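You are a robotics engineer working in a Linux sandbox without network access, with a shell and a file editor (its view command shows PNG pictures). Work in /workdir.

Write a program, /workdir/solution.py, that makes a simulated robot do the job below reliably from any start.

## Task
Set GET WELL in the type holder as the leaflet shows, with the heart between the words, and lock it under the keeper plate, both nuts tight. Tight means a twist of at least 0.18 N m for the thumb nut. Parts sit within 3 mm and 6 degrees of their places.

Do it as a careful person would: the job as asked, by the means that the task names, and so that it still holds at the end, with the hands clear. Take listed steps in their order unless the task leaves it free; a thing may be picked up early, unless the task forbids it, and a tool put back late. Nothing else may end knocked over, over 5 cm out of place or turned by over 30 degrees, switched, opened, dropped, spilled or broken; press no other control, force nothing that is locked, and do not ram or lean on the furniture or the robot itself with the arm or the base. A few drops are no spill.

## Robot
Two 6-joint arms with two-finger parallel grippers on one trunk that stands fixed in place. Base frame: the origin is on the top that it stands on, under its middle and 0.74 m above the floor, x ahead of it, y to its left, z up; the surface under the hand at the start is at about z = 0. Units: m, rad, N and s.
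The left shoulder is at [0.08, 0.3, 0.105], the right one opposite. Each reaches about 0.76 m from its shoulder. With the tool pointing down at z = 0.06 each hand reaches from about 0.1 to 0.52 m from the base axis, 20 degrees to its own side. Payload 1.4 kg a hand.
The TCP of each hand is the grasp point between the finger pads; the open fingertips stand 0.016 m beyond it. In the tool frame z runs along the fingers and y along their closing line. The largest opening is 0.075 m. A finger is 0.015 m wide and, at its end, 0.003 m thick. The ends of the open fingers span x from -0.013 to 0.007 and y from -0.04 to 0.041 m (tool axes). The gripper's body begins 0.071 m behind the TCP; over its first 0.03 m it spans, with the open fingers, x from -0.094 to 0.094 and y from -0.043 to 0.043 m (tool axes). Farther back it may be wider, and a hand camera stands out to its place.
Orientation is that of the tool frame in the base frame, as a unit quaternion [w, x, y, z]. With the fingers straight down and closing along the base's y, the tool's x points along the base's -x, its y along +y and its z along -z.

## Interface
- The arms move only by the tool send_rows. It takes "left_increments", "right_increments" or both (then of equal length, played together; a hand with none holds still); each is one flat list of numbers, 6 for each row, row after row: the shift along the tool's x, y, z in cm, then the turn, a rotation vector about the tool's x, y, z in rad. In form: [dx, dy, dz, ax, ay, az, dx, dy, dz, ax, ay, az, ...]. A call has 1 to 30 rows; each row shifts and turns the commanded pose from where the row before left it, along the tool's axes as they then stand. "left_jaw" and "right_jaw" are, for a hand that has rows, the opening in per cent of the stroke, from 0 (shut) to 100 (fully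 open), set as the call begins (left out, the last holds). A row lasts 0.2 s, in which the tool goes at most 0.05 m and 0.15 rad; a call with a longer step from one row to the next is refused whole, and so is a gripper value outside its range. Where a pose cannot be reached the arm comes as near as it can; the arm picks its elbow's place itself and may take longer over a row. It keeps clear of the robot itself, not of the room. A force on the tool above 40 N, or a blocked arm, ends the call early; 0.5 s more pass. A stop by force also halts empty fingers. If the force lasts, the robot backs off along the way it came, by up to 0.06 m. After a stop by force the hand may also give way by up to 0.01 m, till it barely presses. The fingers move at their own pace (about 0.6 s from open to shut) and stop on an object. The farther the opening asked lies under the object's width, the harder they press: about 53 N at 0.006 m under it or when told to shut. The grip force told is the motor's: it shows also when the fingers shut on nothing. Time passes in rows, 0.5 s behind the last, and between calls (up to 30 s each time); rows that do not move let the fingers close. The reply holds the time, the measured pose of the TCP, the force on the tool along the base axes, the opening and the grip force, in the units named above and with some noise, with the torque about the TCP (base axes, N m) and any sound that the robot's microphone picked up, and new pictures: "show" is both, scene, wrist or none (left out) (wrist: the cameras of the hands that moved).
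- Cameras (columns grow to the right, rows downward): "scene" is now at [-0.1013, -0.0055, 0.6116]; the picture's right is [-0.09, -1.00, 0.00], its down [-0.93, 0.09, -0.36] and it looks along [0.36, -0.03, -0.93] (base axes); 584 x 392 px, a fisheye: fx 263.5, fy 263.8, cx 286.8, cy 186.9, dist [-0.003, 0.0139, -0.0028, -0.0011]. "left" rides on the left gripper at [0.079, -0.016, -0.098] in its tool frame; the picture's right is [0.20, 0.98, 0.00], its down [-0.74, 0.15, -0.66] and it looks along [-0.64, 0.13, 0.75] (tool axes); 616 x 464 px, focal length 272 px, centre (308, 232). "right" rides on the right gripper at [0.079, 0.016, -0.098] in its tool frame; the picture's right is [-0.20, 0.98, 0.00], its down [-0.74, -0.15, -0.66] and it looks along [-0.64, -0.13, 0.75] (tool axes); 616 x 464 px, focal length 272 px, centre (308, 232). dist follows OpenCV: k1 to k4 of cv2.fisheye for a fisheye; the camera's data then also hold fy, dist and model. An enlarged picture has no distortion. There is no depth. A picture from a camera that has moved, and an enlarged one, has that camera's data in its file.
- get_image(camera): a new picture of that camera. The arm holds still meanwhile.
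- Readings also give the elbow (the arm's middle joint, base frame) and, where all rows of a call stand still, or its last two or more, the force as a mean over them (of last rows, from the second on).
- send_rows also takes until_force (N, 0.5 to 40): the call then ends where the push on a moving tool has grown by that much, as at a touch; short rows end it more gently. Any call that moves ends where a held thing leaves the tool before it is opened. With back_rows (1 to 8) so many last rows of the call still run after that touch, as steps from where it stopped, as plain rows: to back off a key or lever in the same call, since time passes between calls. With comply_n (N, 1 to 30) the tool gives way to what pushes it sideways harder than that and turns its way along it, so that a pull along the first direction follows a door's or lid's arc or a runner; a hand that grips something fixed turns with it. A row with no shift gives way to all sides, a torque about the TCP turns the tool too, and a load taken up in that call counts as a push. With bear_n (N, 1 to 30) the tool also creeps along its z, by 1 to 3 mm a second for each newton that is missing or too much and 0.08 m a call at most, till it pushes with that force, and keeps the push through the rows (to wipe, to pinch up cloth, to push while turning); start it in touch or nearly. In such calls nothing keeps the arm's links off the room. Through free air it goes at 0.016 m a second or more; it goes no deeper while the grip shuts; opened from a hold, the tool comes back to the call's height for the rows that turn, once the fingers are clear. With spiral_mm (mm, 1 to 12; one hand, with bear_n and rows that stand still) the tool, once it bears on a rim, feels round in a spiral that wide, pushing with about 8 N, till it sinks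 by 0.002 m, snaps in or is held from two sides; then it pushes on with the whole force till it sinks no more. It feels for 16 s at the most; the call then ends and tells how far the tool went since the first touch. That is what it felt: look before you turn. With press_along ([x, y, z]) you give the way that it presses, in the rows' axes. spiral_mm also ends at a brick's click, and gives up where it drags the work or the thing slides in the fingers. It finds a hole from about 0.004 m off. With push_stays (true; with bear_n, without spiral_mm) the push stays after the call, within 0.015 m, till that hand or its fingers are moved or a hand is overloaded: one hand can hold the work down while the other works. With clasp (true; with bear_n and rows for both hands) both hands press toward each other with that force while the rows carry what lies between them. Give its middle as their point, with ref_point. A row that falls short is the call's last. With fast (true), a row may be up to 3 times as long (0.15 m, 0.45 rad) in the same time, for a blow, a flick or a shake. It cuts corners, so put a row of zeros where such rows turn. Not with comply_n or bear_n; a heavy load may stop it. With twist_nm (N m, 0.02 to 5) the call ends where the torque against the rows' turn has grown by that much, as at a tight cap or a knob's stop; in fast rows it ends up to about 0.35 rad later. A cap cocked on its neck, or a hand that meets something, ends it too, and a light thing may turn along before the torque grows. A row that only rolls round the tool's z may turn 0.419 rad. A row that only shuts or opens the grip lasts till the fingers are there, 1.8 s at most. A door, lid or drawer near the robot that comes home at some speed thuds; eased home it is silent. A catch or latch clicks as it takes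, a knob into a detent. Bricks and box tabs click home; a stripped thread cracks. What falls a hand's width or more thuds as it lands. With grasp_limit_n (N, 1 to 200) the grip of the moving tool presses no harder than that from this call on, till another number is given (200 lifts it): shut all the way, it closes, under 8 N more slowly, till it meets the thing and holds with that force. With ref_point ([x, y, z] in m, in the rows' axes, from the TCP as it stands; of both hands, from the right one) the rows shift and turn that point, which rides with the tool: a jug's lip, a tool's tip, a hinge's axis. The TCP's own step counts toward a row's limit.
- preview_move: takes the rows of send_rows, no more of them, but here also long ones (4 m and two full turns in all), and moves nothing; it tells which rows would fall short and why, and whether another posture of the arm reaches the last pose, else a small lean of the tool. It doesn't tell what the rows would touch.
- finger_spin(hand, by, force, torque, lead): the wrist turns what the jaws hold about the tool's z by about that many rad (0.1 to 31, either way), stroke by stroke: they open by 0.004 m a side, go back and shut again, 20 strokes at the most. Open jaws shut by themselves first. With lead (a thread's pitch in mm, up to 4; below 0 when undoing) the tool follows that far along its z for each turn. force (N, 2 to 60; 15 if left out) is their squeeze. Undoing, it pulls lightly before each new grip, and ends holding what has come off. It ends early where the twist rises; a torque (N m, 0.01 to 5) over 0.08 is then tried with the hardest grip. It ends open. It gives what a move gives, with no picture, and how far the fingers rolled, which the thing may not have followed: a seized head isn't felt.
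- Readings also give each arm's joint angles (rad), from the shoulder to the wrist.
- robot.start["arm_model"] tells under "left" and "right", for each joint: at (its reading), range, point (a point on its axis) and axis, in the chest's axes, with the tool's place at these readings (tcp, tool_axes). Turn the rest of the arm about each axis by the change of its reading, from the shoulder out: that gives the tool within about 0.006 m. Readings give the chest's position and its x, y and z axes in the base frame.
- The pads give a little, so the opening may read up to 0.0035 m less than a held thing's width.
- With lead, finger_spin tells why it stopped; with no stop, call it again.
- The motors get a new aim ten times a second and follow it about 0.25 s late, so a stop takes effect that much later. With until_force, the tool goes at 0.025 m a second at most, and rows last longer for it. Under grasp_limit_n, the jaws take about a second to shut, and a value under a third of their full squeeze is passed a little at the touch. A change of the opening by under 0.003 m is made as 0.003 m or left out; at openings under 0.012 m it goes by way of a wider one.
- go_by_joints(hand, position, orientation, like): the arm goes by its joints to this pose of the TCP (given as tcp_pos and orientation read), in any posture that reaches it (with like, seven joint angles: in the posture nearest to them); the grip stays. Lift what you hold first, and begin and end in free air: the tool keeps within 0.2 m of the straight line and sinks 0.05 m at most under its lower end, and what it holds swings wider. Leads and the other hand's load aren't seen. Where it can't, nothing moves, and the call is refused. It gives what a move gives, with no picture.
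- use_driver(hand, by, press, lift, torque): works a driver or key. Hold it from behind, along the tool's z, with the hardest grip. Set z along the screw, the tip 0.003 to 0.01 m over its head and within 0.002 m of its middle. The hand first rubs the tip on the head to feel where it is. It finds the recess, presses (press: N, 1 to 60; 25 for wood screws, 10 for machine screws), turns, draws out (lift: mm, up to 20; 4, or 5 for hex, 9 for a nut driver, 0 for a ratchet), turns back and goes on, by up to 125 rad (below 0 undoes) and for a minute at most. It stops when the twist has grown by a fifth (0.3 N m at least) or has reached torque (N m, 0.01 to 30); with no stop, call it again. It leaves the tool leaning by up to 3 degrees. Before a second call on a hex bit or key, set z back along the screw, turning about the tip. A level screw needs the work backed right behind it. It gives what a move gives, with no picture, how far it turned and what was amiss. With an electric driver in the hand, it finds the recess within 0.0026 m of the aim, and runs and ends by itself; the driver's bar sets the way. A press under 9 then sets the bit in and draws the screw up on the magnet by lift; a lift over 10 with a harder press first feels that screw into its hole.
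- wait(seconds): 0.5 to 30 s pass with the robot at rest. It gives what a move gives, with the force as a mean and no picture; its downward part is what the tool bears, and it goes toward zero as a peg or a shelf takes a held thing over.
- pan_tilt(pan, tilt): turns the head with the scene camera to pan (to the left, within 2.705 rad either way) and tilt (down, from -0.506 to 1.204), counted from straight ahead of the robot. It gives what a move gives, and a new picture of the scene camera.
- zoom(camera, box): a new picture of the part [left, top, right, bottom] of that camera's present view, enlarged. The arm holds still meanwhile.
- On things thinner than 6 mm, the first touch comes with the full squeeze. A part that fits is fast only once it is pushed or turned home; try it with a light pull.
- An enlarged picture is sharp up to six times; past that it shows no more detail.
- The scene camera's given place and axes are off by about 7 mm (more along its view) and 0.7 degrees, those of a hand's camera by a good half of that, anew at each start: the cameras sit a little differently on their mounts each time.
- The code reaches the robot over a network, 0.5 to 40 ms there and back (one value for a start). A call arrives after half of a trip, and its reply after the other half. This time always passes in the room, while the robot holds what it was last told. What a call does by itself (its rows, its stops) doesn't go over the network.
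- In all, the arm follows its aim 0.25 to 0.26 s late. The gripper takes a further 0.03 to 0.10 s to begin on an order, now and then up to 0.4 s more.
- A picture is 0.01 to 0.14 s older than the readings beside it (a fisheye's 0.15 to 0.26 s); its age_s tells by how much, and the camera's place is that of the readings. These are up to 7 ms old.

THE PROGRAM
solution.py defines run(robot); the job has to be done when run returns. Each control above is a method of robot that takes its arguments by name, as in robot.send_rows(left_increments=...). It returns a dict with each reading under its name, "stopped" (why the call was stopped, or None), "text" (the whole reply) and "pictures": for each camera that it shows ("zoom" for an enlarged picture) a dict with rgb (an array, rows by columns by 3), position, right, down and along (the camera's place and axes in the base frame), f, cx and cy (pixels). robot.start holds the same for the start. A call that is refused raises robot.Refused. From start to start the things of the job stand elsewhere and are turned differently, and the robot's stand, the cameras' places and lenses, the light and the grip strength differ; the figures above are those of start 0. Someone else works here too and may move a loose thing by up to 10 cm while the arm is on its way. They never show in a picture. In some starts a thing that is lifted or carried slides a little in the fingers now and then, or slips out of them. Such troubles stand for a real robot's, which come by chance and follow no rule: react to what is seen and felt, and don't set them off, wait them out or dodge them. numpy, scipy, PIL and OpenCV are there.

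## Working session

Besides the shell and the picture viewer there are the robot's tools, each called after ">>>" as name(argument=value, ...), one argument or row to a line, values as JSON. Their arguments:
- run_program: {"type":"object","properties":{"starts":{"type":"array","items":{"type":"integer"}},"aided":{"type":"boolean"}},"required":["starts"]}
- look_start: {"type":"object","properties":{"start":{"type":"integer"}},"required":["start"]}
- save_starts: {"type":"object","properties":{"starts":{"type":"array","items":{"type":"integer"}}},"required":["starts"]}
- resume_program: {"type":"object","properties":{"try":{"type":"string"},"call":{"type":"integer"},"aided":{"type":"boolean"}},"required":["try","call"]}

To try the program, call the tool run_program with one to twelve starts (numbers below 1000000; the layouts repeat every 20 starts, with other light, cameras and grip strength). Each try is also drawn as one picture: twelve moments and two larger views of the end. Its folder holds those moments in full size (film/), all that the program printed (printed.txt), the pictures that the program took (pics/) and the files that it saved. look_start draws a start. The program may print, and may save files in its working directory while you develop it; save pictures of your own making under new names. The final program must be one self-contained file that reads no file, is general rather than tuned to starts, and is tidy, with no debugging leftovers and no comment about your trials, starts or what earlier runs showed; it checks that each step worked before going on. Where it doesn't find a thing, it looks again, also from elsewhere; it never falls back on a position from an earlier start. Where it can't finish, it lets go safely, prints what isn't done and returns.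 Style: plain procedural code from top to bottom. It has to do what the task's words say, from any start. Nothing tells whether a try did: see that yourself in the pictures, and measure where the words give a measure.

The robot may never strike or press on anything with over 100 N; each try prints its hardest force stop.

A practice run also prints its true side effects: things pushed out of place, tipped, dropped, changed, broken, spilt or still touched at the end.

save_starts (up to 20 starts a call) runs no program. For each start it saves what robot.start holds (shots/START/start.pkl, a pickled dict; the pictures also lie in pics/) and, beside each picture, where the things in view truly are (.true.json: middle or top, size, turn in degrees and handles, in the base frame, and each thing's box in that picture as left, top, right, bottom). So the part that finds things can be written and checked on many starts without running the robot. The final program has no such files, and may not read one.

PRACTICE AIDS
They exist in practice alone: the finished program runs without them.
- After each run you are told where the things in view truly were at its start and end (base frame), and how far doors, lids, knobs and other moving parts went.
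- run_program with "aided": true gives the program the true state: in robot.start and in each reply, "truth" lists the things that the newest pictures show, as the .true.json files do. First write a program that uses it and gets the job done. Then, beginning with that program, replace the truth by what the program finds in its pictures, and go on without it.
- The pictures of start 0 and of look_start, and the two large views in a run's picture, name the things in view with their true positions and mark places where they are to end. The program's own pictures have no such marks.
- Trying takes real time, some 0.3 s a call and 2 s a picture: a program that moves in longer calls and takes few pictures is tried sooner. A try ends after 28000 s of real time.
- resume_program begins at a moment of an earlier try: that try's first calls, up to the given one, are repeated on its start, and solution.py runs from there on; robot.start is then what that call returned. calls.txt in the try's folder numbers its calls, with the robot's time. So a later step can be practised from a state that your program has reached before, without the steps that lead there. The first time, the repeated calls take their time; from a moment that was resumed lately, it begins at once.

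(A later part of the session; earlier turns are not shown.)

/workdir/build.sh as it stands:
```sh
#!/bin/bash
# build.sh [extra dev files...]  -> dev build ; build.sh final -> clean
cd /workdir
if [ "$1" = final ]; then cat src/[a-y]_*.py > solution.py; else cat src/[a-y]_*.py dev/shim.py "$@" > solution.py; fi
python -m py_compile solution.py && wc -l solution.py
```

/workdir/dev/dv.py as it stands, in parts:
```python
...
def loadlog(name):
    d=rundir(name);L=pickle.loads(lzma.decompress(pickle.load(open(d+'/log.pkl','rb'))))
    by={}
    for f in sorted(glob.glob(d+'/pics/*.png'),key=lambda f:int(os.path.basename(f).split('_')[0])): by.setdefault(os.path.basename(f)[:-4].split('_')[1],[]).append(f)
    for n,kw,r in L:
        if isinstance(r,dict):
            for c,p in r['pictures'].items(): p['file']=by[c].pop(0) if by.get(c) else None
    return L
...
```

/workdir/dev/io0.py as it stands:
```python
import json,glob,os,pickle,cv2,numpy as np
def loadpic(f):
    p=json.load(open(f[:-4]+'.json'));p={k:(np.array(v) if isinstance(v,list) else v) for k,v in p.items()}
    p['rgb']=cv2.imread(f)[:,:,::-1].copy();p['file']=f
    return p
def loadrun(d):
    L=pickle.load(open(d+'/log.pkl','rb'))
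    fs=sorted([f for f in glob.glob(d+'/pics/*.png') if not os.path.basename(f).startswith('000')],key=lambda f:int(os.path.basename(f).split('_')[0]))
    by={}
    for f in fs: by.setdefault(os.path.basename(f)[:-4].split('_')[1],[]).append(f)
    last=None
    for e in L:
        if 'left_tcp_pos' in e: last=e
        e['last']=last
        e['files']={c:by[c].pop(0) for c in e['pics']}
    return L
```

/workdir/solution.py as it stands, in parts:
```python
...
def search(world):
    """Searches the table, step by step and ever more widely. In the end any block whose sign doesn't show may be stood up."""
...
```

```bash
cd /workdir && grep -v '^$' runs/029_start57/printed.txt | grep -v "survey\|shift\|about" | cut -c1-150 | head -110
```

```text
[0] === diagonal
[1] grip block:L (122.0 85.2 0.2 yaw 106.0 tilt 0.3) right w 23.5 relay lean 12 play 7.0 calls 1
[5]  found True block:L (122.1 85.6 0.1 yaw 105.9 tilt 0.2) s 0.88 m 2.28 0.96
[19]  picked 14 gap 22.9 held off [ 0.2 -0.   0.6] [-0.   0.1 -0.3] True b0.86 b0.87 b0.88
[20]  spot (231.0 -237.0 5.0 yaw 47.7 tilt 0.1)
[27]  laid 8
[27] === diagonal
[28] grip block:L (231.0 -237.0 5.0 yaw 47.8 tilt 0.1) right w 23.5 relay lean 6 play 7.0 calls 1
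[32]  found True block:L (231.6 -236.4 5.6 yaw 47.6 tilt 0.1) s 0.91 m 2.34 0.96
[43]  picked 11 gap 22.9 held off [ 0.4 -0.   0.8] [ 0.1 -0.1  0.1] True b0.89 b0.87 b0.90
[44]  spot (231.0 -237.0 5.0 yaw 48.1 tilt 0.1)
[51]  laid 8
[51] === diagonal
[52] grip block:L (231.0 -237.0 5.0 yaw 48.2 tilt 0.1) right w 23.5 relay lean 6 play 7.0 calls 1
[56]  found True block:L (231.3 -236.6 5.5 yaw 48.1 tilt 0.1) s 0.91 m 2.34 0.97
[67]  picked 11 gap 22.9 held off [-0.5 -0.1  0.8] [-0.2 -0.2  0.1] True b0.86 b0.85 b0.90
[68]  spot (231.0 -237.0 5.1 yaw 48.1 tilt 0.3)
[75]  laid 8
[75] === flip
[76] grip nut:None (396.3 -395.5 5.7 yaw -120.0 tilt 0.2) right w 28 relay lean 9 play 7.0 calls 1
[79]  found False nut:None (396.3 -395.5 5.7 yaw -120.0 tilt 0.2) s 0.77 m 1.80 0.00
[86]  found False nut:None (396.3 -395.5 5.7 yaw -120.0 tilt 0.2) s 0.77 m 1.80 0.00
[90]  found False nut:None (396.3 -395.5 5.7 yaw -120.0 tilt 0.2) s 0.77 m 1.80 0.00
[95]  found False nut:None (396.3 -395.5 5.7 yaw -120.0 tilt 0.2) s 0.77 m 1.80 0.00
[95]  studied nut:None 13
[95] grip nut:None (304.0 -158.4 8.3 yaw 100.7 tilt 24.3) NONE calls 0
[99]  found False nut:None (304.0 -158.4 8.3 yaw 100.7 tilt 24.3) s 0.93 m 1.72 0.00
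[103]  found False nut:None (304.0 -158.4 8.3 yaw 100.7 tilt 24.3) s 0.93 m 1.72 0.00
[108]  found False nut:None (304.0 -158.4 8.3 yaw 100.7 tilt 24.3) s 0.93 m 1.72 0.00
[108]  studied nut:None 13
[109] grip nut:None (381.9 -339.0 6.0 yaw 90.0 tilt 0.2) right w 28 relay lean 9 play 7.0 calls 1
[112]  found True nut:None (381.5 -339.4 5.7 yaw 90.0 tilt 0.1) s 0.73 m 1.76 0.00
[123]  picked 11 gap 26.6 held off [-0.2  0.1  0. ] [ 0.  -0.1 -0. ] True n0.78 n0.79 n0.79
[124]  spot (318.6 -440.6 11.9 yaw 30.0 tilt 47.1)
[131]  laid 8
[131] === flip
[132] grip nut:None (319.6 -440.0 12.6 yaw -150.0 tilt 56.0) right w 28 relay lean 2 play 7.0 calls 1
[136]  found True nut:None (319.7 -439.5 11.5 yaw -161.4 tilt 51.4) s 0.88 m 1.85 0.00
[145]  picked 9 gap 26.5 held off [-0.   0.  -0.1] [-0.3  0.5 -0. ] True n0.67 n0.78 n0.78
[146]  spot (273.4 -455.0 19.9 yaw -129.2 tilt 89.5)
[153]  laid 8
[153] === flip
[154] grip nut:None (273.4 -455.0 20.1 yaw -16.7 tilt 90.2) right w 28 relay lean 18 play 7.0 calls 1
[157]  found True nut:None (273.9 -454.9 19.9 yaw 31.2 tilt 90.0) s 0.88 m 1.81 0.00
[168]  picked 11 gap 26.3 held off [ 0.1  0.  -0.3] [ 0.  -0.1 -0. ] True n0.84 n0.85 n0.87
[169]  spot (317.7 -445.0 28.8 yaw 0.1 tilt 145.9)
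[176]  laid 8
[176] === back
[177] grip nut:None (311.0 -445.0 24.0 yaw 0.1 tilt 179.9) right w 28 relay lean 36 play 7.0 calls 1
[180]  found True nut:None (306.8 -445.3 24.0 yaw 0.1 tilt 179.9) s 0.72 m 1.57 0.00
[192]  picked 12 gap 26.3 held off [0.3 0.  0.8] [-0.1  0.1  0.1] True n0.68 n0.41 n0.68
[193]  spot (305.3 -455.0 24.4 yaw -120.0 tilt 106.1)
[201]  laid 9
[201] === back
[202] grip nut:None (305.0 -455.4 20.0 yaw -59.1 tilt 90.0) right w 28 relay lean 27 play 7.0 calls 1
[206]  found True nut:None (295.2 -465.5 5.7 yaw -120.0 tilt 0.4) s 0.90 m 1.92 0.00
[207] grip nut:None (295.2 -465.5 5.7 yaw -150.0 tilt 0.4) right w 28 set lean 0 play 7.0 calls 1
[210]  found True nut:None (295.6 -465.5 5.6 yaw -150.0 tilt 0.3) s 0.67 m 1.70 0.00
[221]  picked 11 gap 26.8 held off [-0.7  0.1 -0.3] [ 0.3  0.2 -0. ] True n0.69 n0.75 n0.80
[222]  spot (311.0 -444.9 6.0 yaw 180.0 tilt 0.4)
[229]  laid 8
[229] === flip
[230] grip nut:None (311.0 -444.9 6.0 yaw 180.0 tilt 0.3) right w 28 relay lean 9 play 7.0 calls 1
[233]  found True nut:None (312.8 -445.3 5.8 yaw 180.0 tilt 0.1) s 0.82 m 1.82 0.00
[244]  picked 11 gap 26.8 held off [-0.4  0.1 -0.3] [ 0.1 -0.1  0. ] True n0.80 n0.81 n0.81
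[245]  spot (318.6 -440.6 11.9 yaw 30.0 tilt 47.1)
[254]  laid 10
[254] === flip
[255] grip nut:None (319.6 -440.0 12.6 yaw -150.0 tilt 55.9) right w 28 relay lean 2 play 7.0 calls 1
[259]  found True nut:None (320.7 -442.7 11.5 yaw -146.6 tilt 50.6) s 0.89 m 1.86 0.00
[268]  picked 9 gap 26.5 held off [0.1 0.1 0.6] [-0.   0.9  0. ] True n0.78 n0.78 n0.82
[269]  spot (273.4 -455.0 20.0 yaw -133.6 tilt 89.9)
[277]  laid 9
[277] === flip
[278] grip nut:None (273.4 -455.0 20.0 yaw -23.8 tilt 90.1) right w 28 relay lean 18 play 7.0 calls 1
[281]  found True nut:None (273.9 -456.6 19.8 yaw -150.7 tilt 90.0) s 0.89 m 1.82 0.00
[291]  picked 10 gap 26.3 held off [-0.   0.1  0.5] [ 0.2  0.2 -0. ] True n0.85 n0.85 n0.87
[292]  spot (317.7 -445.0 28.7 yaw 0.2 tilt 146.2)
[299]  laid 8
[299] === back
[300] grip nut:None (310.9 -445.0 24.1 yaw 0.2 tilt 179.7) right w 28 relay lean 36 play 7.0 calls 1
[303]  found True nut:None (307.2 -446.9 24.0 yaw 0.0 tilt 179.6) s 0.74 m 1.69 0.00
[314]  picked 11 gap 25.9 held off [-0.2  0.  -0.6] [ 0.4  0.3 -0.3] True n0.38 n0.46 n0.68
[315]  spot (305.2 -454.9 24.5 yaw -120.0 tilt 106.3)
[324]  laid 10
[324] === back
[325] grip nut:None (304.9 -455.4 20.0 yaw -88.3 tilt 89.9) right w 28 relay lean 27 play 7.0 calls 1
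[329]  found True nut:None (298.7 -468.8 5.7 yaw -120.0 tilt 0.3) s 0.90 m 1.92 0.00
[330] grip nut:None (298.7 -468.8 5.7 yaw -150.0 tilt 0.3) right w 28 set lean 0 play 7.0 calls 1
[333]  found True nut:None (299.0 -468.8 5.7 yaw -150.0 tilt 0.2) s 0.72 m 1.75 0.00
[346]  picked 13 gap 26.3 held off [ 0.1 -0.1 -0.7] [-0.6 -0.2  0. ] True n0.79 n0.79 n0.80
[347]  spot (311.0 -445.1 6.1 yaw 180.0 tilt 0.6)
[354]  laid 8
[356] freed None
calls 358 cpu 56
```

```bash
cd /workdir && rm -rf dev/src_030 && cp -r src dev/src_030 && ./build.sh dev/w1.py && cp solution.py dev/solution_030.py && cat dev/brief.sh && cd dev && python - <<'EOF'
from dv import *
import collections,re
C=collections.Counter()
for d in glob.glob('/workdir/runs/022_start*'):
    L=pickle.loads(lzma.decompress(pickle.load(open(d+'/log.pkl','rb'))))
    for n,kw,r in L:
        if isinstance(r,dict):
            for l in r['text'].split('\n'):
                if re.search('sound|heard|microphone|crack|thud|click',l): C[re.sub(r'[\d.]+','#',l)[:100]]+=1
print(C)
EOF
```

```text
2150 solution.py
#!/bin/bash
for d in /workdir/runs/$1_*; do echo "== $(basename $d): taps $(grep -c ' sight ' $d/printed.txt) picks $(grep -c ' picked ' $d/printed.txt) off $(grep -c 'move_to off' $d/printed.txt)"; grep -E 'Trying|Not done|GET WELL|Traceback|Error|^calls|sits False|found False' $d/printed.txt | cut -c1-${2:-170} | uniq -c | head -${3:-14}; grep ' tight ' $d/printed.txt | sed -E 's/(\[[0-9]+\]) +tight (\w+ [0-9]+ h \S+).*, (.*, .*)\]/\1 \2 \3/' | tr '\n' ';'; echo; done
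Counter()
```

>>> run_program(
  starts=[77,73,69,68,72,60,61,62,63,64,65,66],
)

```text
start 77: the program ran to its end; ended at 1264 s after 851 calls; force stops 0; side effects: none; picture: runs/030_start77/film.png
truly, at the start (base frame, m): type holder middle [0.305, -0.13, 0.026], turned -90.0 degrees; letter g block middle [0.248, 0.057, 0.019], turned 63.0 degrees; letter t block middle [0.124, 0.147, 0.013], turned -57.0 degrees; letter w block middle [0.451, -0.345, 0.019], turned -148.0 degrees; letter e block middle [0.45, 0.09, 0.019], turned -61.0 degrees; letter l block middle [0.278, -0.382, 0.019], turned -15.0 degrees; letter l block middle [0.125, 0.084, 0.013], turned 105.0 degrees; keeper plate middle [0.425, -0.13, 0.018], turned -90.0 degrees; thumb nut middle [0.377, 0.135, 0.015], turned 167.0 degrees; thumb nut middle [0.395, -0.4, 0.015], turned -90.0 degrees; letter c block middle [0.32, -0.33, 0.019], turned -83.0 degrees; gingham middle [0.298, 0.414, 0.024], its own corners [[0.328, 0.511, 0.003], [0.226, 0.451, 0.001], [0.268, 0.474, 0.027], [0.417, 0.331, 0.001]], 22% lying open; plate rest middle [0.425, -0.13, 0.011], turned -90.0 degrees; project board middle [0.475, -0.13, 0.003], turned -90.0 degrees; letter f block middle [0.32, 0.07, 0.019], turned -90.0 degrees; leaflet middle [0.656, -0.13, 0.139], turned -90.0 degrees
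truly, at the end (base frame, m): type holder middle [0.305, -0.129, 0.026], turned -90.0 degrees; letter g block middle [0.305, -0.061, 0.029], turned -90.0 degrees; letter e block middle [0.305, -0.159, 0.029], turned -90.0 degrees; letter t block middle [0.305, -0.1, 0.029], turned -90.0 degrees; heart block middle [0.305, -0.119, 0.029], turned -90.0 degrees; letter w block middle [0.305, -0.139, 0.029], turned -90.0 degrees; letter e block middle [0.305, -0.08, 0.029], turned -90.0 degrees; letter l block middle [0.304, -0.198, 0.029], turned -90.0 degrees; letter l block middle [0.305, -0.178, 0.029], turned -91.0 degrees; keeper plate middle [0.305, -0.13, 0.031], turned -90.0 degrees; thumb nut middle [0.305, -0.025, 0.043], turned -173.0 degrees; thumb nut middle [0.305, -0.233, 0.043], turned -69.0 degrees; gingham middle [0.298, 0.414, 0.024], its own corners [[0.328, 0.511, 0.003], [0.226, 0.451, 0.001], [0.268, 0.474, 0.027], [0.417, 0.331, 0.001]], 22% lying open; letter c block middle [0.32, -0.33, 0.019], turned -83.0 degrees

start 73: the program ran to its end; ended at 1303 s after 852 calls; force stops 0; side effects: none; picture: runs/030_start73/film.png
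truly, at the start (base frame, m): type holder middle [0.305, -0.08, 0.026], turned -90.0 degrees; letter g block middle [0.199, 0.191, 0.019], turned 29.0 degrees; letter t block middle [0.212, 0.144, 0.019], turned -96.0 degrees; heart block middle [0.228, -0.353, 0.019], turned 128.0 degrees; letter w block middle [0.466, -0.234, 0.019], turned -89.0 degrees; letter e block middle [0.399, 0.249, 0.019], turned -18.0 degrees; letter l block middle [0.165, -0.279, 0.013], turned -122.0 degrees; letter l block middle [0.315, 0.248, 0.019], turned 160.0 degrees; keeper plate middle [0.425, -0.08, 0.018], turned -90.0 degrees; thumb nut middle [0.395, 0.19, 0.015], turned -90.0 degrees; thumb nut middle [0.395, -0.35, 0.015], turned -90.0 degrees; letter c block middle [0.32, -0.28, 0.019], turned -83.0 degrees; letter f block middle [0.32, 0.12, 0.019], turned -90.0 degrees; gingham middle [0.298, 0.464, 0.024], its own corners [[0.328, 0.561, 0.003], [0.226, 0.501, 0.001], [0.268, 0.524, 0.027], [0.417, 0.381, 0.001]], 22% lying open; plate rest middle [0.425, -0.08, 0.011], turned -90.0 degrees; project board middle [0.475, -0.08, 0.003], turned -90.0 degrees
truly, at the end (base frame, m): type holder middle [0.305, -0.08, 0.026], turned -90.0 degrees; letter g block middle [0.305, -0.011, 0.029], turned -90.0 degrees; letter e block middle [0.305, -0.109, 0.029], turned -90.0 degrees; letter t block middle [0.305, -0.05, 0.029], turned -90.0 degrees; heart block middle [0.305, -0.07, 0.029], turned -90.0 degrees; letter w block middle [0.305, -0.09, 0.029], turned -90.0 degrees; letter e block middle [0.305, -0.031, 0.029], turned -90.0 degrees; letter l block middle [0.305, -0.129, 0.029], turned -91.0 degrees; letter l block middle [0.305, -0.148, 0.029], turned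 -90.0 degrees; keeper plate middle [0.305, -0.079, 0.031], turned -90.0 degrees; thumb nut middle [0.305, 0.024, 0.043], turned 46.0 degrees; thumb nut middle [0.305, -0.184, 0.043], turned -90.0 degrees; gingham middle [0.298, 0.464, 0.024], its own corners [[0.328, 0.561, 0.003], [0.226, 0.501, 0.001], [0.268, 0.524, 0.027], [0.417, 0.381, 0.001]], 22% lying open; letter c block middle [0.32, -0.28, 0.019], turned -83.0 degrees

start 69: the program ran to its end; ended at 1378 s after 880 calls; force stops 0; side effects: none; picture: runs/030_start69/film.png
truly, at the start (base frame, m): type holder middle [0.299, -0.056, 0.026], turned 93.0 degrees; letter g block middle [0.481, 0.188, 0.019], turned 9.0 degrees; letter e block middle [0.248, -0.341, 0.019], turned -53.0 degrees; letter t block middle [0.24, 0.308, 0.019], turned -27.0 degrees; heart block middle [0.192, -0.298, 0.019], turned -71.0 degrees; letter w block middle [0.498, -0.102, 0.019], turned 81.0 degrees; letter e block middle [0.195, 0.241, 0.019], turned -35.0 degrees; letter l block middle [0.284, -0.395, 0.019], turned 168.0 degrees; letter l block middle [0.395, 0.288, 0.019], turned -37.0 degrees; keeper plate middle [0.408, -0.037, 0.018], turned -90.0 degrees; thumb nut middle [0.379, 0.233, 0.015], turned -90.0 degrees; thumb nut middle [0.39, -0.316, 0.015], turned -114.0 degrees; letter c block middle [0.303, -0.237, 0.019], turned -83.0 degrees; letter f block middle [0.304, 0.163, 0.019], turned -90.0 degrees; gingham middle [0.298, 0.514, 0.024], its own corners [[0.328, 0.611, 0.003], [0.226, 0.551, 0.001], [0.268, 0.574, 0.027], [0.417, 0.431, 0.001]], 22% lying open; plate rest middle [0.408, -0.037, 0.011], turned -90.0 degrees
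truly, at the end (base frame, m): type holder middle [0.299, -0.056, 0.026], turned 93.0 degrees; letter g block middle [0.303, -0.124, 0.029], turned 93.0 degrees; letter e block middle [0.302, -0.104, 0.029], turned 93.0 degrees; letter t block middle [0.301, -0.085, 0.029], turned 93.0 degrees; heart block middle [0.3, -0.065, 0.029], turned 93.0 degrees; letter e block middle [0.297, -0.027, 0.029], turned 93.0 degrees; letter l block middle [0.295, 0.013, 0.029], turned 93.0 degrees; letter l block middle [0.296, -0.007, 0.029], turned 93.0 degrees; keeper plate middle [0.299, -0.055, 0.031], turned -87.0 degrees; thumb nut middle [0.293, 0.048, 0.043], turned -78.0 degrees; thumb nut middle [0.305, -0.16, 0.043], turned -76.0 degrees; gingham middle [0.298, 0.514, 0.024], its own corners [[0.328, 0.611, 0.003], [0.226, 0.551, 0.001], [0.268, 0.574, 0.027], [0.417, 0.431, 0.001]], 22% lying open; letter c block middle [0.303, -0.237, 0.019], turned -83.0 degrees; letter f block middle [0.304, 0.163, 0.019], turned -90.0 degrees

start 68: the program ran to its end; ended at 1587 s after 1123 calls; force stops 0; side effects: none; picture: runs/030_start68/film.png
truly, at the start (base frame, m): type holder middle [0.309, -0.176, 0.026], turned -97.0 degrees; letter g block middle [0.194, 0.214, 0.019], turned 112.0 degrees; letter e block middle [0.358, -0.463, 0.019], turned -79.0 degrees; letter t block middle [0.143, 0.051, 0.013], turned -54.0 degrees; heart block middle [0.288, -0.493, 0.019], turned -87.0 degrees; letter w block middle [0.5, -0.338, 0.019], turned -147.0 degrees; letter e block middle [0.168, 0.142, 0.008], turned -30.0 degrees; letter l block middle [0.324, 0.023, 0.019], turned -86.0 degrees; keeper plate middle [0.425, -0.13, 0.018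], turned -90.0 degrees; thumb nut middle [0.395, 0.14, 0.015], turned -90.0 degrees; thumb nut middle [0.395, -0.4, 0.015], turned -90.0 degrees; letter c block middle [0.32, -0.33, 0.019], turned -83.0 degrees; gingham middle [0.298, 0.414, 0.024], its own corners [[0.328, 0.511, 0.003], [0.226, 0.451, 0.001], [0.268, 0.474, 0.027], [0.417, 0.331, 0.001]], 22% lying open; plate rest middle [0.425, -0.13, 0.011], turned -90.0 degrees; project board middle [0.475, -0.13, 0.003], turned -90.0 degrees; letter f block middle [0.32, 0.07, 0.019], turned -90.0 degrees
truly, at the end (base frame, m): type holder middle [0.309, -0.175, 0.026], turned -97.0 degrees; letter g block middle [0.317, -0.107, 0.029], turned -97.0 degrees; letter e block middle [0.314, -0.126, 0.029], turned -97.0 degrees; letter t block middle [0.312, -0.146, 0.029], turned -97.0 degrees; heart block middle [0.31, -0.165, 0.029], turned -97.0 degrees; letter w block middle [0.307, -0.185, 0.029], turned -97.0 degrees; letter e block middle [0.305, -0.204, 0.029], turned -97.0 degrees; letter l block middle [0.303, -0.224, 0.029], turned -97.0 degrees; letter l block middle [0.3, -0.243, 0.029], turned -97.0 degrees; keeper plate middle [0.308, -0.176, 0.031], turned -97.0 degrees; thumb nut middle [0.321, -0.072, 0.043], turned -140.0 degrees; thumb nut middle [0.296, -0.278, 0.043], turned -80.0 degrees; gingham middle [0.298, 0.414, 0.024], its own corners [[0.328, 0.511, 0.003], [0.226, 0.451, 0.001], [0.268, 0.474, 0.027], [0.417, 0.331, 0.001]], 22% lying open; letter c block middle [0.32, -0.33, 0.019], turned -83.0 degrees

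start 72: the program ran to its end; ended at 1098 s after 709 calls; force stops 0; side effects: none; picture: runs/030_start72/film.png
truly, at the start (base frame, m): type holder middle [0.255, -0.28, 0.026], turned -90.0 degrees; letter g block middle [0.307, 0.088, 0.019], turned -165.0 degrees; letter e block middle [0.032, -0.471, 0.013], turned -178.0 degrees; letter t block middle [0.188, 0.004, 0.019], turned -31.0 degrees; heart block middle [0.241, -0.581, 0.019], turned 86.0 degrees; letter w block middle [0.428, -0.491, 0.019], turned -10.0 degrees; letter e block middle [0.401, 0.06, 0.019], turned 135.0 degrees; letter l block middle [0.292, -0.579, 0.019], turned -23.0 degrees; letter l block middle [0.127, -0.069, 0.015], turned 88.0 degrees; keeper plate middle [0.375, -0.28, 0.018], turned -90.0 degrees; thumb nut middle [0.333, -0.018, 0.015], turned 163.0 degrees; plate rest middle [0.375, -0.28, 0.011], turned -90.0 degrees; project board middle [0.425, -0.28, 0.003], turned -90.0 degrees; gingham middle [0.248, 0.264, 0.024], its own corners [[0.278, 0.361, 0.003], [0.176, 0.301, 0.001], [0.218, 0.324, 0.027], [0.367, 0.181, 0.001]], 22% lying open; leaflet middle [0.606, -0.28, 0.139], turned -90.0 degrees; letter f block middle [0.27, -0.08, 0.019], turned -90.0 degrees
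truly, at the end (base frame, m): type holder middle [0.255, -0.28, 0.026], turned -90.0 degrees; letter g block middle [0.255, -0.211, 0.029], turned -90.0 degrees; letter e block middle [0.255, -0.309, 0.029], turned -90.0 degrees; letter t block middle [0.255, -0.25, 0.029], turned -90.0 degrees; heart block middle [0.255, -0.27, 0.029], turned -90.0 degrees; letter w block middle [0.255, -0.289, 0.029], turned -89.0 degrees; letter e block middle [0.255, -0.231, 0.029], turned -90.0 degrees; letter l block middle [0.255, -0.329, 0.029], turned -90.0 degrees; letter l block middle [0.255, -0.349, 0.029], turned -91.0 degrees; keeper plate middle [0.255, -0.28, 0.031], turned -90.0 degrees; thumb nut middle [0.255, -0.176, 0.043], turned 114.0 degrees; thumb nut middle [0.255, -0.384, 0.043], turned -105.0 degrees; letter c block middle [0.27, -0.48, 0.019], turned -83.0 degrees; gingham middle [0.248, 0.264, 0.024], its own corners [[0.278, 0.361, 0.003], [0.176, 0.301, 0.001], [0.218, 0.324, 0.027], [0.367, 0.181, 0.001]], 22% lying open; plate rest middle [0.375, -0.28, 0.011], turned -90.0 degrees; project board middle [0.425, -0.28, 0.003], turned -90.0 degrees

start 60: the program ran to its end; ended at 1581 s after 1089 calls; force stops 0; side effects: none; picture: runs/030_start60/film.png
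truly, at the start (base frame, m): type holder middle [0.305, -0.13, 0.026], turned -90.0 degrees; letter g block middle [0.43, 0.073, 0.019], turned 112.0 degrees; letter e block middle [0.486, -0.426, 0.019], turned 27.0 degrees; letter t block middle [0.328, 0.123, 0.019], turned 165.0 degrees; letter w block middle [0.483, -0.345, 0.019], turned -10.0 degrees; letter e block middle [0.208, 0.13, 0.019], turned 97.0 degrees; letter l block middle [0.363, -0.444, 0.019], turned 90.0 degrees; letter l block middle [0.352, 0.226, 0.019], turned -111.0 degrees; keeper plate middle [0.425, -0.13, 0.018], turned -90.0 degrees; thumb nut middle [0.411, 0.157, 0.015], turned -37.0 degrees; thumb nut middle [0.395, -0.4, 0.015], turned -90.0 degrees; letter c block middle [0.32, -0.33, 0.019], turned -83.0 degrees; gingham middle [0.298, 0.414, 0.024], its own corners [[0.328, 0.511, 0.003], [0.226, 0.451, 0.001], [0.268, 0.474, 0.027], [0.417, 0.331, 0.001]], 22% lying open; plate rest middle [0.425, -0.13, 0.011], turned -90.0 degrees; project board middle [0.475, -0.13, 0.003], turned -90.0 degrees; letter f block middle [0.32, 0.07, 0.019], turned -90.0 degrees
truly, at the end (base frame, m): type holder middle [0.305, -0.13, 0.026], turned -90.0 degrees; letter g block middle [0.305, -0.061, 0.029], turned -90.0 degrees; letter e block middle [0.305, -0.159, 0.029], turned -90.0 degrees; letter t block middle [0.305, -0.1, 0.029], turned -90.0 degrees; heart block middle [0.305, -0.12, 0.029], turned -90.0 degrees; letter w block middle [0.305, -0.139, 0.029], turned -90.0 degrees; letter e block middle [0.305, -0.081, 0.029], turned -90.0 degrees; letter l block middle [0.305, -0.179, 0.029], turned -90.0 degrees; letter l block middle [0.305, -0.198, 0.029], turned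 -90.0 degrees; keeper plate middle [0.305, -0.13, 0.031], turned -90.0 degrees; thumb nut middle [0.305, -0.026, 0.043], turned 92.0 degrees; thumb nut middle [0.305, -0.234, 0.043], turned -97.0 degrees; gingham middle [0.298, 0.414, 0.024], its own corners [[0.328, 0.511, 0.003], [0.226, 0.451, 0.001], [0.268, 0.474, 0.027], [0.417, 0.331, 0.001]], 22% lying open; letter c block middle [0.321, -0.332, 0.019], turned -83.0 degrees

start 61: the program ran to its end; ended at 1408 s after 912 calls; force stops 0; side effects: none; picture: runs/030_start61/film.png
truly, at the start (base frame, m): type holder middle [0.299, -0.138, 0.026], turned -94.0 degrees; letter g block middle [0.279, 0.192, 0.019], turned 57.0 degrees; letter e block middle [0.383, -0.474, 0.019], turned 2.0 degrees; letter t block middle [0.356, 0.19, 0.019], turned 147.0 degrees; letter w block middle [0.484, -0.154, 0.019], turned 26.0 degrees; letter e block middle [0.449, 0.114, 0.019], turned 170.0 degrees; letter l block middle [0.443, -0.408, 0.019], turned 130.0 degrees; letter l block middle [0.206, 0.164, 0.019], turned 105.0 degrees; keeper plate middle [0.418, -0.145, 0.018], turned -94.0 degrees; thumb nut middle [0.405, 0.126, 0.015], turned -94.0 degrees; thumb nut middle [0.372, -0.413, 0.015], turned -94.0 degrees; letter c block middle [0.301, -0.338, 0.019], turned -87.0 degrees; gingham middle [0.298, 0.414, 0.024], its own corners [[0.328, 0.511, 0.003], [0.226, 0.451, 0.001], [0.268, 0.474, 0.027], [0.417, 0.331, 0.001]], 22% lying open; plate rest middle [0.418, -0.145, 0.011], turned -94.0 degrees; project board middle [0.468, -0.148, 0.003], turned -94.0 degrees; letter f block middle [0.326, 0.061, 0.019], turned -94.0 degrees
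truly, at the end (base frame, m): type holder middle [0.299, -0.137, 0.026], turned -94.0 degrees; letter g block middle [0.303, -0.069, 0.029], turned -93.0 degrees; letter e block middle [0.297, -0.166, 0.029], turned -94.0 degrees; letter t block middle [0.301, -0.108, 0.029], turned -94.0 degrees; heart block middle [0.299, -0.127, 0.029], turned -94.0 degrees; letter w block middle [0.298, -0.147, 0.029], turned -93.0 degrees; letter e block middle [0.301, -0.088, 0.029], turned -94.0 degrees; letter l block middle [0.296, -0.186, 0.029], turned -93.0 degrees; letter l block middle [0.294, -0.205, 0.029], turned -94.0 degrees; keeper plate middle [0.299, -0.138, 0.031], turned -93.0 degrees; thumb nut middle [0.305, -0.033, 0.043], turned 135.0 degrees; thumb nut middle [0.292, -0.241, 0.043], turned -72.0 degrees; gingham middle [0.298, 0.414, 0.024], its own corners [[0.328, 0.511, 0.003], [0.226, 0.451, 0.001], [0.268, 0.474, 0.027], [0.417, 0.331, 0.001]], 22% lying open; letter c block middle [0.301, -0.338, 0.019], turned -87.0 degrees

start 62: the program ran to its end; ended at 2231 s after 1775 calls; force stops 0; side effects: none; picture: runs/030_start62/film.png
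truly, at the start (base frame, m): type holder middle [0.31, -0.066, 0.026], turned -84.0 degrees; letter g block middle [0.163, 0.115, 0.013], turned -104.0 degrees; letter e block middle [0.162, -0.291, 0.013], turned 30.0 degrees; letter t block middle [0.285, 0.286, 0.019], turned 159.0 degrees; heart block middle [0.302, -0.433, 0.019], turned -85.0 degrees; letter w block middle [0.521, 0.003, 0.019], turned 20.0 degrees; letter e block middle [0.214, 0.174, 0.019], turned -61.0 degrees; letter l block middle [0.275, -0.373, 0.019], turned -105.0 degrees; letter l block middle [0.381, 0.261, 0.019], turned 166.0 degrees; keeper plate middle [0.425, -0.08, 0.018], turned -90.0 degrees; thumb nut middle [0.395, 0.19, 0.015], turned -90.0 degrees; thumb nut middle [0.395, -0.35, 0.015], turned -90.0 degrees; letter c block middle [0.32, -0.28, 0.019], turned -83.0 degrees; letter f block middle [0.32, 0.12, 0.019], turned -90.0 degrees; gingham middle [0.298, 0.464, 0.024], its own corners [[0.328, 0.561, 0.003], [0.226, 0.501, 0.001], [0.268, 0.524, 0.027], [0.417, 0.381, 0.001]], 22% lying open; plate rest middle [0.425, -0.08, 0.011], turned -90.0 degrees
truly, at the end (base frame, m): type holder middle [0.319, -0.067, 0.026], turned -84.0 degrees; letter g block middle [0.313, 0.002, 0.029], turned -84.0 degrees; letter e block middle [0.314, -0.016, 0.031], turned -84.0 degrees; letter t block middle [0.316, -0.034, 0.03], turned -84.0 degrees; heart block middle [0.331, -0.43, 0.014], turned 91.0 degrees; letter w block middle [0.522, 0.003, 0.019], turned 20.0 degrees; letter e block middle [0.323, -0.058, 0.033], turned -174.0 degrees; letter l block middle [0.332, -0.372, 0.019], turned -86.0 degrees; letter l block middle [0.382, 0.261, 0.019], turned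 166.0 degrees; keeper plate middle [0.426, -0.08, 0.018], turned -90.0 degrees; thumb nut middle [0.396, 0.19, 0.015], turned -90.0 degrees; thumb nut middle [0.396, -0.35, 0.015], turned -90.0 degrees; gingham middle [0.298, 0.464, 0.024], its own corners [[0.328, 0.561, 0.003], [0.226, 0.501, 0.001], [0.268, 0.524, 0.027], [0.417, 0.381, 0.001]], 22% lying open; letter c block middle [0.321, -0.28, 0.019], turned -83.0 degrees; letter f block middle [0.321, 0.12, 0.019], turned -90.0 degrees

start 63: the program ran to its end; ended at 1444 s after 945 calls; force stops 0; side effects: none; picture: runs/030_start63/film.png
truly, at the start (base frame, m): type holder middle [0.305, -0.13, 0.026], turned -90.0 degrees; letter g block middle [0.457, 0.071, 0.019], turned -130.0 degrees; letter e block middle [0.162, -0.464, 0.013], turned -8.0 degrees; letter t block middle [0.423, 0.211, 0.019], turned -117.0 degrees; letter w block middle [0.473, -0.32, 0.019], turned -117.0 degrees; letter e block middle [0.363, 0.093, 0.019], turned -1.0 degrees; letter l block middle [0.471, -0.393, 0.019], turned 176.0 degrees; letter l block middle [0.242, 0.057, 0.019], turned -67.0 degrees; keeper plate middle [0.425, -0.13, 0.018], turned -90.0 degrees; thumb nut middle [0.395, 0.14, 0.015], turned -90.0 degrees; thumb nut middle [0.395, -0.4, 0.015], turned -90.0 degrees; letter c block middle [0.32, -0.33, 0.019], turned -83.0 degrees; gingham middle [0.298, 0.414, 0.024], its own corners [[0.328, 0.511, 0.003], [0.226, 0.451, 0.001], [0.268, 0.474, 0.027], [0.417, 0.331, 0.001]], 22% lying open; plate rest middle [0.425, -0.13, 0.011], turned -90.0 degrees; project board middle [0.475, -0.13, 0.003], turned -90.0 degrees; letter f block middle [0.32, 0.07, 0.019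], turned -90.0 degrees
truly, at the end (base frame, m): type holder middle [0.305, -0.13, 0.026], turned -90.0 degrees; letter g block middle [0.305, -0.061, 0.029], turned -90.0 degrees; letter t block middle [0.305, -0.101, 0.029], turned -90.0 degrees; heart block middle [0.304, -0.12, 0.029], turned -90.0 degrees; letter e block middle [0.305, -0.081, 0.029], turned -90.0 degrees; keeper plate middle [0.304, -0.13, 0.031], turned -90.0 degrees; thumb nut middle [0.305, -0.026, 0.043], turned -82.0 degrees; thumb nut middle [0.305, -0.234, 0.043], turned 70.0 degrees; gingham middle [0.298, 0.414, 0.024], its own corners [[0.328, 0.511, 0.003], [0.226, 0.451, 0.001], [0.268, 0.474, 0.027], [0.417, 0.331, 0.001]], 22% lying open; letter c block middle [0.32, -0.33, 0.019], turned -83.0 degrees

start 64: the program ran to its end; ended at 1378 s after 913 calls; force stops 0; side effects: none; picture: runs/030_start64/film.png
truly, at the start (base frame, m): type holder middle [0.305, -0.13, 0.026], turned -90.0 degrees; letter g block middle [0.369, 0.229, 0.019], turned 49.0 degrees; letter e block middle [0.469, -0.409, 0.019], turned 58.0 degrees; letter t block middle [0.411, 0.083, 0.019], turned 51.0 degrees; letter w block middle [0.412, -0.286, 0.019], turned -171.0 degrees; letter e block middle [0.474, 0.19, 0.019], turned -179.0 degrees; letter l block middle [0.502, 0.084, 0.019], turned 16.0 degrees; keeper plate middle [0.425, -0.13, 0.018], turned -90.0 degrees; thumb nut middle [0.395, 0.14, 0.015], turned -90.0 degrees; thumb nut middle [0.399, -0.389, 0.015], turned 39.0 degrees; letter c block middle [0.32, -0.33, 0.019], turned -83.0 degrees; gingham middle [0.298, 0.414, 0.024], its own corners [[0.328, 0.511, 0.003], [0.226, 0.451,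 0.001], [0.268, 0.474, 0.027], [0.417, 0.331, 0.001]], 22% lying open; plate rest middle [0.425, -0.13, 0.011], turned -90.0 degrees; project board middle [0.475, -0.13, 0.003], turned -90.0 degrees; letter f block middle [0.32, 0.07, 0.019], turned -90.0 degrees; leaflet middle [0.656, -0.13, 0.139], turned -90.0 degrees
truly, at the end (base frame, m): type holder middle [0.305, -0.129, 0.026], turned -90.0 degrees; letter g block middle [0.305, -0.061, 0.029], turned -90.0 degrees; letter e block middle [0.304, -0.159, 0.029], turned -90.0 degrees; letter t block middle [0.305, -0.1, 0.029], turned -90.0 degrees; heart block middle [0.305, -0.12, 0.029], turned -90.0 degrees; letter w block middle [0.305, -0.139, 0.029], turned -90.0 degrees; letter e block middle [0.305, -0.08, 0.029], turned -90.0 degrees; letter l block middle [0.304, -0.178, 0.029], turned -90.0 degrees; letter l block middle [0.305, -0.198, 0.029], turned -90.0 degrees; keeper plate middle [0.304, -0.129, 0.031], turned -90.0 degrees; thumb nut middle [0.305, -0.025, 0.043], turned -101.0 degrees; thumb nut middle [0.305, -0.233, 0.043], turned 29.0 degrees; gingham middle [0.298, 0.414, 0.024], its own corners [[0.328, 0.511, 0.003], [0.226, 0.451, 0.001], [0.268, 0.474, 0.027], [0.417, 0.331, 0.001]], 22% lying open; letter c block middle [0.32, -0.33, 0.019], turned -83.0 degrees

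start 65: the program ran to its end; ended at 1235 s after 817 calls; force stops 0; side effects: none; picture: runs/030_start65/film.png
truly, at the start (base frame, m): type holder middle [0.305, -0.23, 0.026], turned -90.0 degrees; letter g block middle [0.24, 0.096, 0.019], turned 101.0 degrees; letter e block middle [0.226, -0.513, 0.019], turned 111.0 degrees; letter t block middle [0.452, 0.106, 0.019], turned 155.0 degrees; heart block middle [0.454, -0.537, 0.019], turned -58.0 degrees; letter w block middle [0.413, -0.374, 0.019], turned 73.0 degrees; letter e block middle [0.323, -0.064, 0.019], turned 58.0 degrees; letter l block middle [0.354, -0.571, 0.019], turned 159.0 degrees; letter l block middle [0.252, -0.032, 0.019], turned 118.0 degrees; keeper plate middle [0.425, -0.23, 0.018], turned -90.0 degrees; thumb nut middle [0.395, 0.04, 0.015], turned -90.0 degrees; thumb nut middle [0.395, -0.5, 0.015], turned -90.0 degrees; plate rest middle [0.425, -0.23, 0.011], turned -90.0 degrees; gingham middle [0.298, 0.314, 0.024], its own corners [[0.328, 0.411, 0.003], [0.226, 0.351, 0.001], [0.268, 0.374, 0.027], [0.417, 0.231, 0.001]], 22% lying open; project board middle [0.475, -0.23, 0.003], turned -90.0 degrees; letter c block middle [0.32, -0.43, 0.019], turned -83.0 degrees
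truly, at the end (base frame, m): type holder middle [0.305, -0.23, 0.026], turned -90.0 degrees; letter g block middle [0.305, -0.161, 0.029], turned -90.0 degrees; letter e block middle [0.305, -0.259, 0.029], turned -90.0 degrees; letter t block middle [0.305, -0.2, 0.029], turned -90.0 degrees; heart block middle [0.305, -0.22, 0.029], turned -90.0 degrees; letter w block middle [0.305, -0.239, 0.029], turned -90.0 degrees; letter e block middle [0.305, -0.181, 0.029], turned -90.0 degrees; letter l block middle [0.305, -0.298, 0.029], turned -90.0 degrees; letter l block middle [0.305, -0.279, 0.029], turned -89.0 degrees; keeper plate middle [0.305, -0.23, 0.031], turned -90.0 degrees; thumb nut middle [0.305, -0.126, 0.043], turned 11.0 degrees; thumb nut middle [0.305, -0.334, 0.043], turned -89.0 degrees; letter c block middle [0.32, -0.43, 0.019], turned -83.0 degrees; gingham middle [0.298, 0.314, 0.024], its own corners [[0.328, 0.411, 0.003], [0.226, 0.351, 0.001], [0.268, 0.374, 0.027], [0.417, 0.231, 0.001]], 22% lying open; plate rest middle [0.425, -0.23, 0.011], turned -90.0 degrees; project board middle [0.475, -0.23, 0.003], turned -90.0 degrees

start 66: the program ran to its end; ended at 1185 s after 775 calls; force stops 0; side effects: none; picture: runs/030_start66/film.png
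truly, at the start (base frame, m): type holder middle [0.294, -0.201, 0.026], turned 103.0 degrees; letter g block middle [0.124, 0.055, 0.013], turned 87.0 degrees; letter t block middle [0.201, 0.103, 0.019], turned 128.0 degrees; letter w block middle [0.486, -0.212, 0.019], turned 83.0 degrees; letter e block middle [0.311, 0.028, 0.019], turned -165.0 degrees; letter l block middle [0.269, -0.568, 0.019], turned 56.0 degrees; letter l block middle [0.367, 0.113, 0.019], turned -138.0 degrees; keeper plate middle [0.425, -0.23, 0.018], turned -90.0 degrees; thumb nut middle [0.395, 0.04, 0.015], turned -90.0 degrees; thumb nut middle [0.395, -0.5, 0.015], turned -90.0 degrees; plate rest middle [0.425, -0.23, 0.011], turned -90.0 degrees; gingham middle [0.298, 0.314, 0.024], its own corners [[0.328, 0.411, 0.003], [0.226, 0.351, 0.001], [0.268, 0.374, 0.027], [0.417, 0.231, 0.001]], 22% lying open; project board middle [0.475, -0.23, 0.003], turned -90.0 degrees; letter c block middle [0.32, -0.43, 0.019], turned -83.0 degrees; leaflet middle [0.656, -0.23, 0.139], turned -90.0 degrees; letter f block middle [0.32, -0.03, 0.019], turned -90.0 degrees
truly, at the end (base frame, m): type holder middle [0.294, -0.201, 0.026], turned 102.0 degrees; letter g block middle [0.309, -0.268, 0.029], turned 102.0 degrees; letter e block middle [0.304, -0.249, 0.029], turned 103.0 degrees; letter t block middle [0.3, -0.23, 0.029], turned 102.0 degrees; heart block middle [0.296, -0.21, 0.029], turned 103.0 degrees; letter w block middle [0.292, -0.191, 0.029], turned 102.0 degrees; letter e block middle [0.288, -0.172, 0.029], turned 102.0 degrees; letter l block middle [0.279, -0.134, 0.029], turned 102.0 degrees; letter l block middle [0.283, -0.153, 0.029], turned 102.0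 degrees; keeper plate middle [0.294, -0.201, 0.031], turned 103.0 degrees; thumb nut middle [0.271, -0.099, 0.043], turned -42.0 degrees; thumb nut middle [0.316, -0.302, 0.043], turned 94.0 degrees; letter c block middle [0.32, -0.43, 0.019], turned -83.0 degrees; gingham middle [0.298, 0.314, 0.024], its own corners [[0.328, 0.411, 0.003], [0.226, 0.351, 0.001], [0.268, 0.374, 0.027], [0.417, 0.231, 0.001]], 22% lying open; plate rest middle [0.425, -0.23, 0.011], turned -90.0 degrees
```

```bash
cd /workdir && dev/brief.sh 030 130 9
```

```text
== 030_start60: taps 44 picks 23 off 6
      1 Trying the T in pocket 3 again, as the right arm stopped: stopped in row 7 (right hand): the held thing left the tool; the command
      1 Trying the T in pocket 3 again, as the right arm stopped: stopped in row 10 (right hand): the held thing left the tool; the comman
      1 [599]  found False block:L (247.0 35.0 5.0 yaw 150.0 tilt 0.1) s 0.84 m 2.00 0.97
      1 [605]  found False block:L (247.0 35.0 5.0 yaw 150.0 tilt 0.1) s 0.84 m 2.00 0.97
      1 [609]  found False block:L (247.0 35.0 5.0 yaw 150.0 tilt 0.1) s 0.84 m 2.00 0.97
      1 [614]  found False block:L (247.0 35.0 5.0 yaw 150.0 tilt 0.1) s 0.84 m 2.00 0.97
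      1 Trying the keeper plate again, as there is no free spot to lay a plate down.
      1 GET WELL is set, with the heart between the words, and both nuts are tight.
      1 calls 1090 cpu 106
[913] True 7 h -0.0 0.34, 0.43;[1072]   tight True 2 h -0.4 [0.37, 0.39];[1084]   tight True 2 h -0.2 [0.35, 0.42];
== 030_start61: taps 36 picks 19 off 3
      1 Trying the left nut again, as something is in the way of the right hand.
      1 GET WELL is set, with the heart between the words, and both nuts are tight.
      1 calls 913 cpu 86
[762] True 6 h 0.1 0.38, 0.38;[895] True 5 h 0.1 0.36, 0.41;[907] True 3 h -0.3 0.37, 0.42;
== 030_start62: taps 325 picks 16 off 17
      1 Trying the E in pocket 2 again, as the right arm stopped: stopped in row 17 (right hand): the held thing left the tool; the comman
      1 Trying the E in pocket 2 again, as the right arm stopped: stopped in row 20 (right hand): the held thing left the tool; the comman
     15 Trying the heart in pocket 4 again, as the block does not find its place.
      1 Trying the heart in pocket 4 again, as something is in the way of the right hand.
      1 Trying the heart in pocket 4 again, as the block does not find its place.
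      1 Trying the heart in pocket 4 again, as the type holder is not where it was.
      2 Trying the heart in pocket 4 again, as something is in the way of the right hand.
      1 Trying the heart in pocket 4 again, as the fingers have missed their hold.
      1 Trying the heart in pocket 4 again, as the block does not find its place.

== 030_start63: taps 44 picks 15 off 1
      1 Trying the left nut again, as something is in the way of the right hand.
      1 [775]  found False nut:None (402.2 -399.1 5.2 yaw 60.0 tilt 0.3) s 0.79 m 1.70 0.00
      1 [780]  found False nut:None (402.2 -399.1 5.2 yaw 60.0 tilt 0.3) s 0.79 m 1.70 0.00
      1 [784]  found False nut:None (402.2 -399.1 5.2 yaw 60.0 tilt 0.3) s 0.79 m 1.70 0.00
      1 [789]  found False nut:None (402.2 -399.1 5.2 yaw 60.0 tilt 0.3) s 0.79 m 1.70 0.00
      1 GET WELL is set, with the heart between the words, and both nuts are tight.
      1 calls 946 cpu 107
[767] True 3 h 0.1 0.41, 0.37;[927] True 6 h -0.6 0.32, 0.47;[940]   tight True 2 h -0.7 [0.38, 0.4];
== 030_start64: taps 39 picks 17 off 1
      1 GET WELL is set, with the heart between the words, and both nuts are tight.
      1 calls 914 cpu 93
[753] True 6 h -0.1 0.37, 0.39;[897] True 10 h -0.8 0.38, 0.39;[908]   tight True 2 h -0.4 [0.3, 0.47];
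== 030_start65: taps 38 picks 15 off 2
      1 Trying the T in pocket 3 again, as something lies on the spot that seemed free.
      1 [401]  found False block:L (241.9 -32.0 6.1 yaw 118.6 tilt 0.1) s 0.83 m 2.19 0.97
      1 [406]  found False block:L (241.9 -32.0 6.1 yaw 118.6 tilt 0.1) s 0.83 m 2.19 0.97
      1 [410]  found False block:L (241.9 -32.0 6.1 yaw 118.6 tilt 0.1) s 0.83 m 2.19 0.97
      1 [415]  found False block:L (241.9 -32.0 6.1 yaw 118.6 tilt 0.1) s 0.83 m 2.19 0.97
      1 GET WELL is set, with the heart between the words, and both nuts are tight.
      1 calls 818 cpu 88
[666] True 8 h -0.2 0.38, 0.37;[802] True 3 h -0.3 0.34, 0.42;[812]   tight True 2 h -0.7 [0.4, 0.43];
== 030_start66: taps 40 picks 14 off 2
      1 Trying the left nut again, as the right arm stopped: stopped in row 11 (right hand): the held thing left the tool; the commanded p
      1 GET WELL is set, with the heart between the words, and both nuts are tight.
      1 calls 776 cpu 70
[578] True 9 h -1.5 0.36, 0.39;[760] True 6 h -0.5 0.37, 0.42;[770]   tight True 2 h -0.4 [0.39, 0.45];
== 030_start68: taps 42 picks 19 off 5
      1 [82]  found False block:G (247.0 50.9 5.1 yaw -59.9 tilt 0.6) s 0.83 m 2.00 0.94
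      1 Trying the E in pocket 2 again, as the right arm stopped: stopped in row 6 (right hand): the held thing left the tool; the command
      1 Trying the E in pocket 2 again, as the right arm stopped: stopped in row 5 (right hand): the held thing left the tool; the command
      1 [269]  found False block:T (159.1 46.9 0.1 yaw -55.3 tilt 0.3) s 0.86 m 2.24 0.92
      1 [276]  found False block:T (159.1 46.9 0.1 yaw -55.3 tilt 0.3) s 0.86 m 2.24 0.92
      1 [280]  found False block:T (159.1 46.9 0.1 yaw -55.3 tilt 0.3) s 0.86 m 2.24 0.92
      1 [285]  found False block:T (159.1 46.9 0.1 yaw -55.3 tilt 0.3) s 0.86 m 2.24 0.92
      1 Trying the T in pocket 3 again, as the left arm stopped: out of reach.
      1 Trying the E in pocket 6 again, as the left arm stopped: out of reach.
[943] True 6 h 0.4 0.36, 0.4;[1106] True 14 h 0.1 0.37, 0.41;[1118] True 3 h -0.1 0.39, 0.41;
== 030_start69: taps 40 picks 17 off 0
      1 GET WELL is set, with the heart between the words, and both nuts are tight.
      1 calls 881 cpu 87
[713] True 4 h -0.6 0.37, 0.4;[860] True 3 h -0.2 0.43, 0.47;[875]   tight True 2 h -0.6 [0.35, 0.41];
== 030_start72: taps 37 picks 12 off 0
      1 [87]  found False block:E (394.7 57.7 5.8 yaw 135.6 tilt 0.2) s 0.81 m 2.18 0.91
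      1 [92]  found False block:E (394.7 57.7 5.8 yaw 135.6 tilt 0.2) s 0.81 m 2.18 0.91
      1 [96]  found False block:E (394.7 57.7 5.8 yaw 135.6 tilt 0.2) s 0.81 m 2.18 0.91
      1 [101]  found False block:E (394.7 57.7 5.8 yaw 135.6 tilt 0.2) s 0.81 m 2.18 0.91
      1 GET WELL is set, with the heart between the words, and both nuts are tight.
      1 calls 710 cpu 83
[567] True 6 h -0.0 0.35, 0.4;[694] True 4 h -0.6 0.36, 0.42;[704]   tight True 2 h -0.5 [0.42, 0.43];
== 030_start73: taps 41 picks 16 off 1
      1 GET WELL is set, with the heart between the words, and both nuts are tight.
      1 calls 853 cpu 72
[683] True 3 h -0.1 0.36, 0.43;[832]   tight True 2 h -0.2 [0.39, 0.44];[847]   tight True 2 h -0.5 [0.38, 0.43];
== 030_start77: taps 34 picks 16 off 1
      1 GET WELL is set, with the heart between the words, and both nuts are tight.
      1 calls 852 cpu 101
[686] True 7 h 0.4 0.4, 0.41;[833] True 14 h -0.3 0.36, 0.43;[846]   tight True 2 h -0.2 [0.34, 0.44];
```

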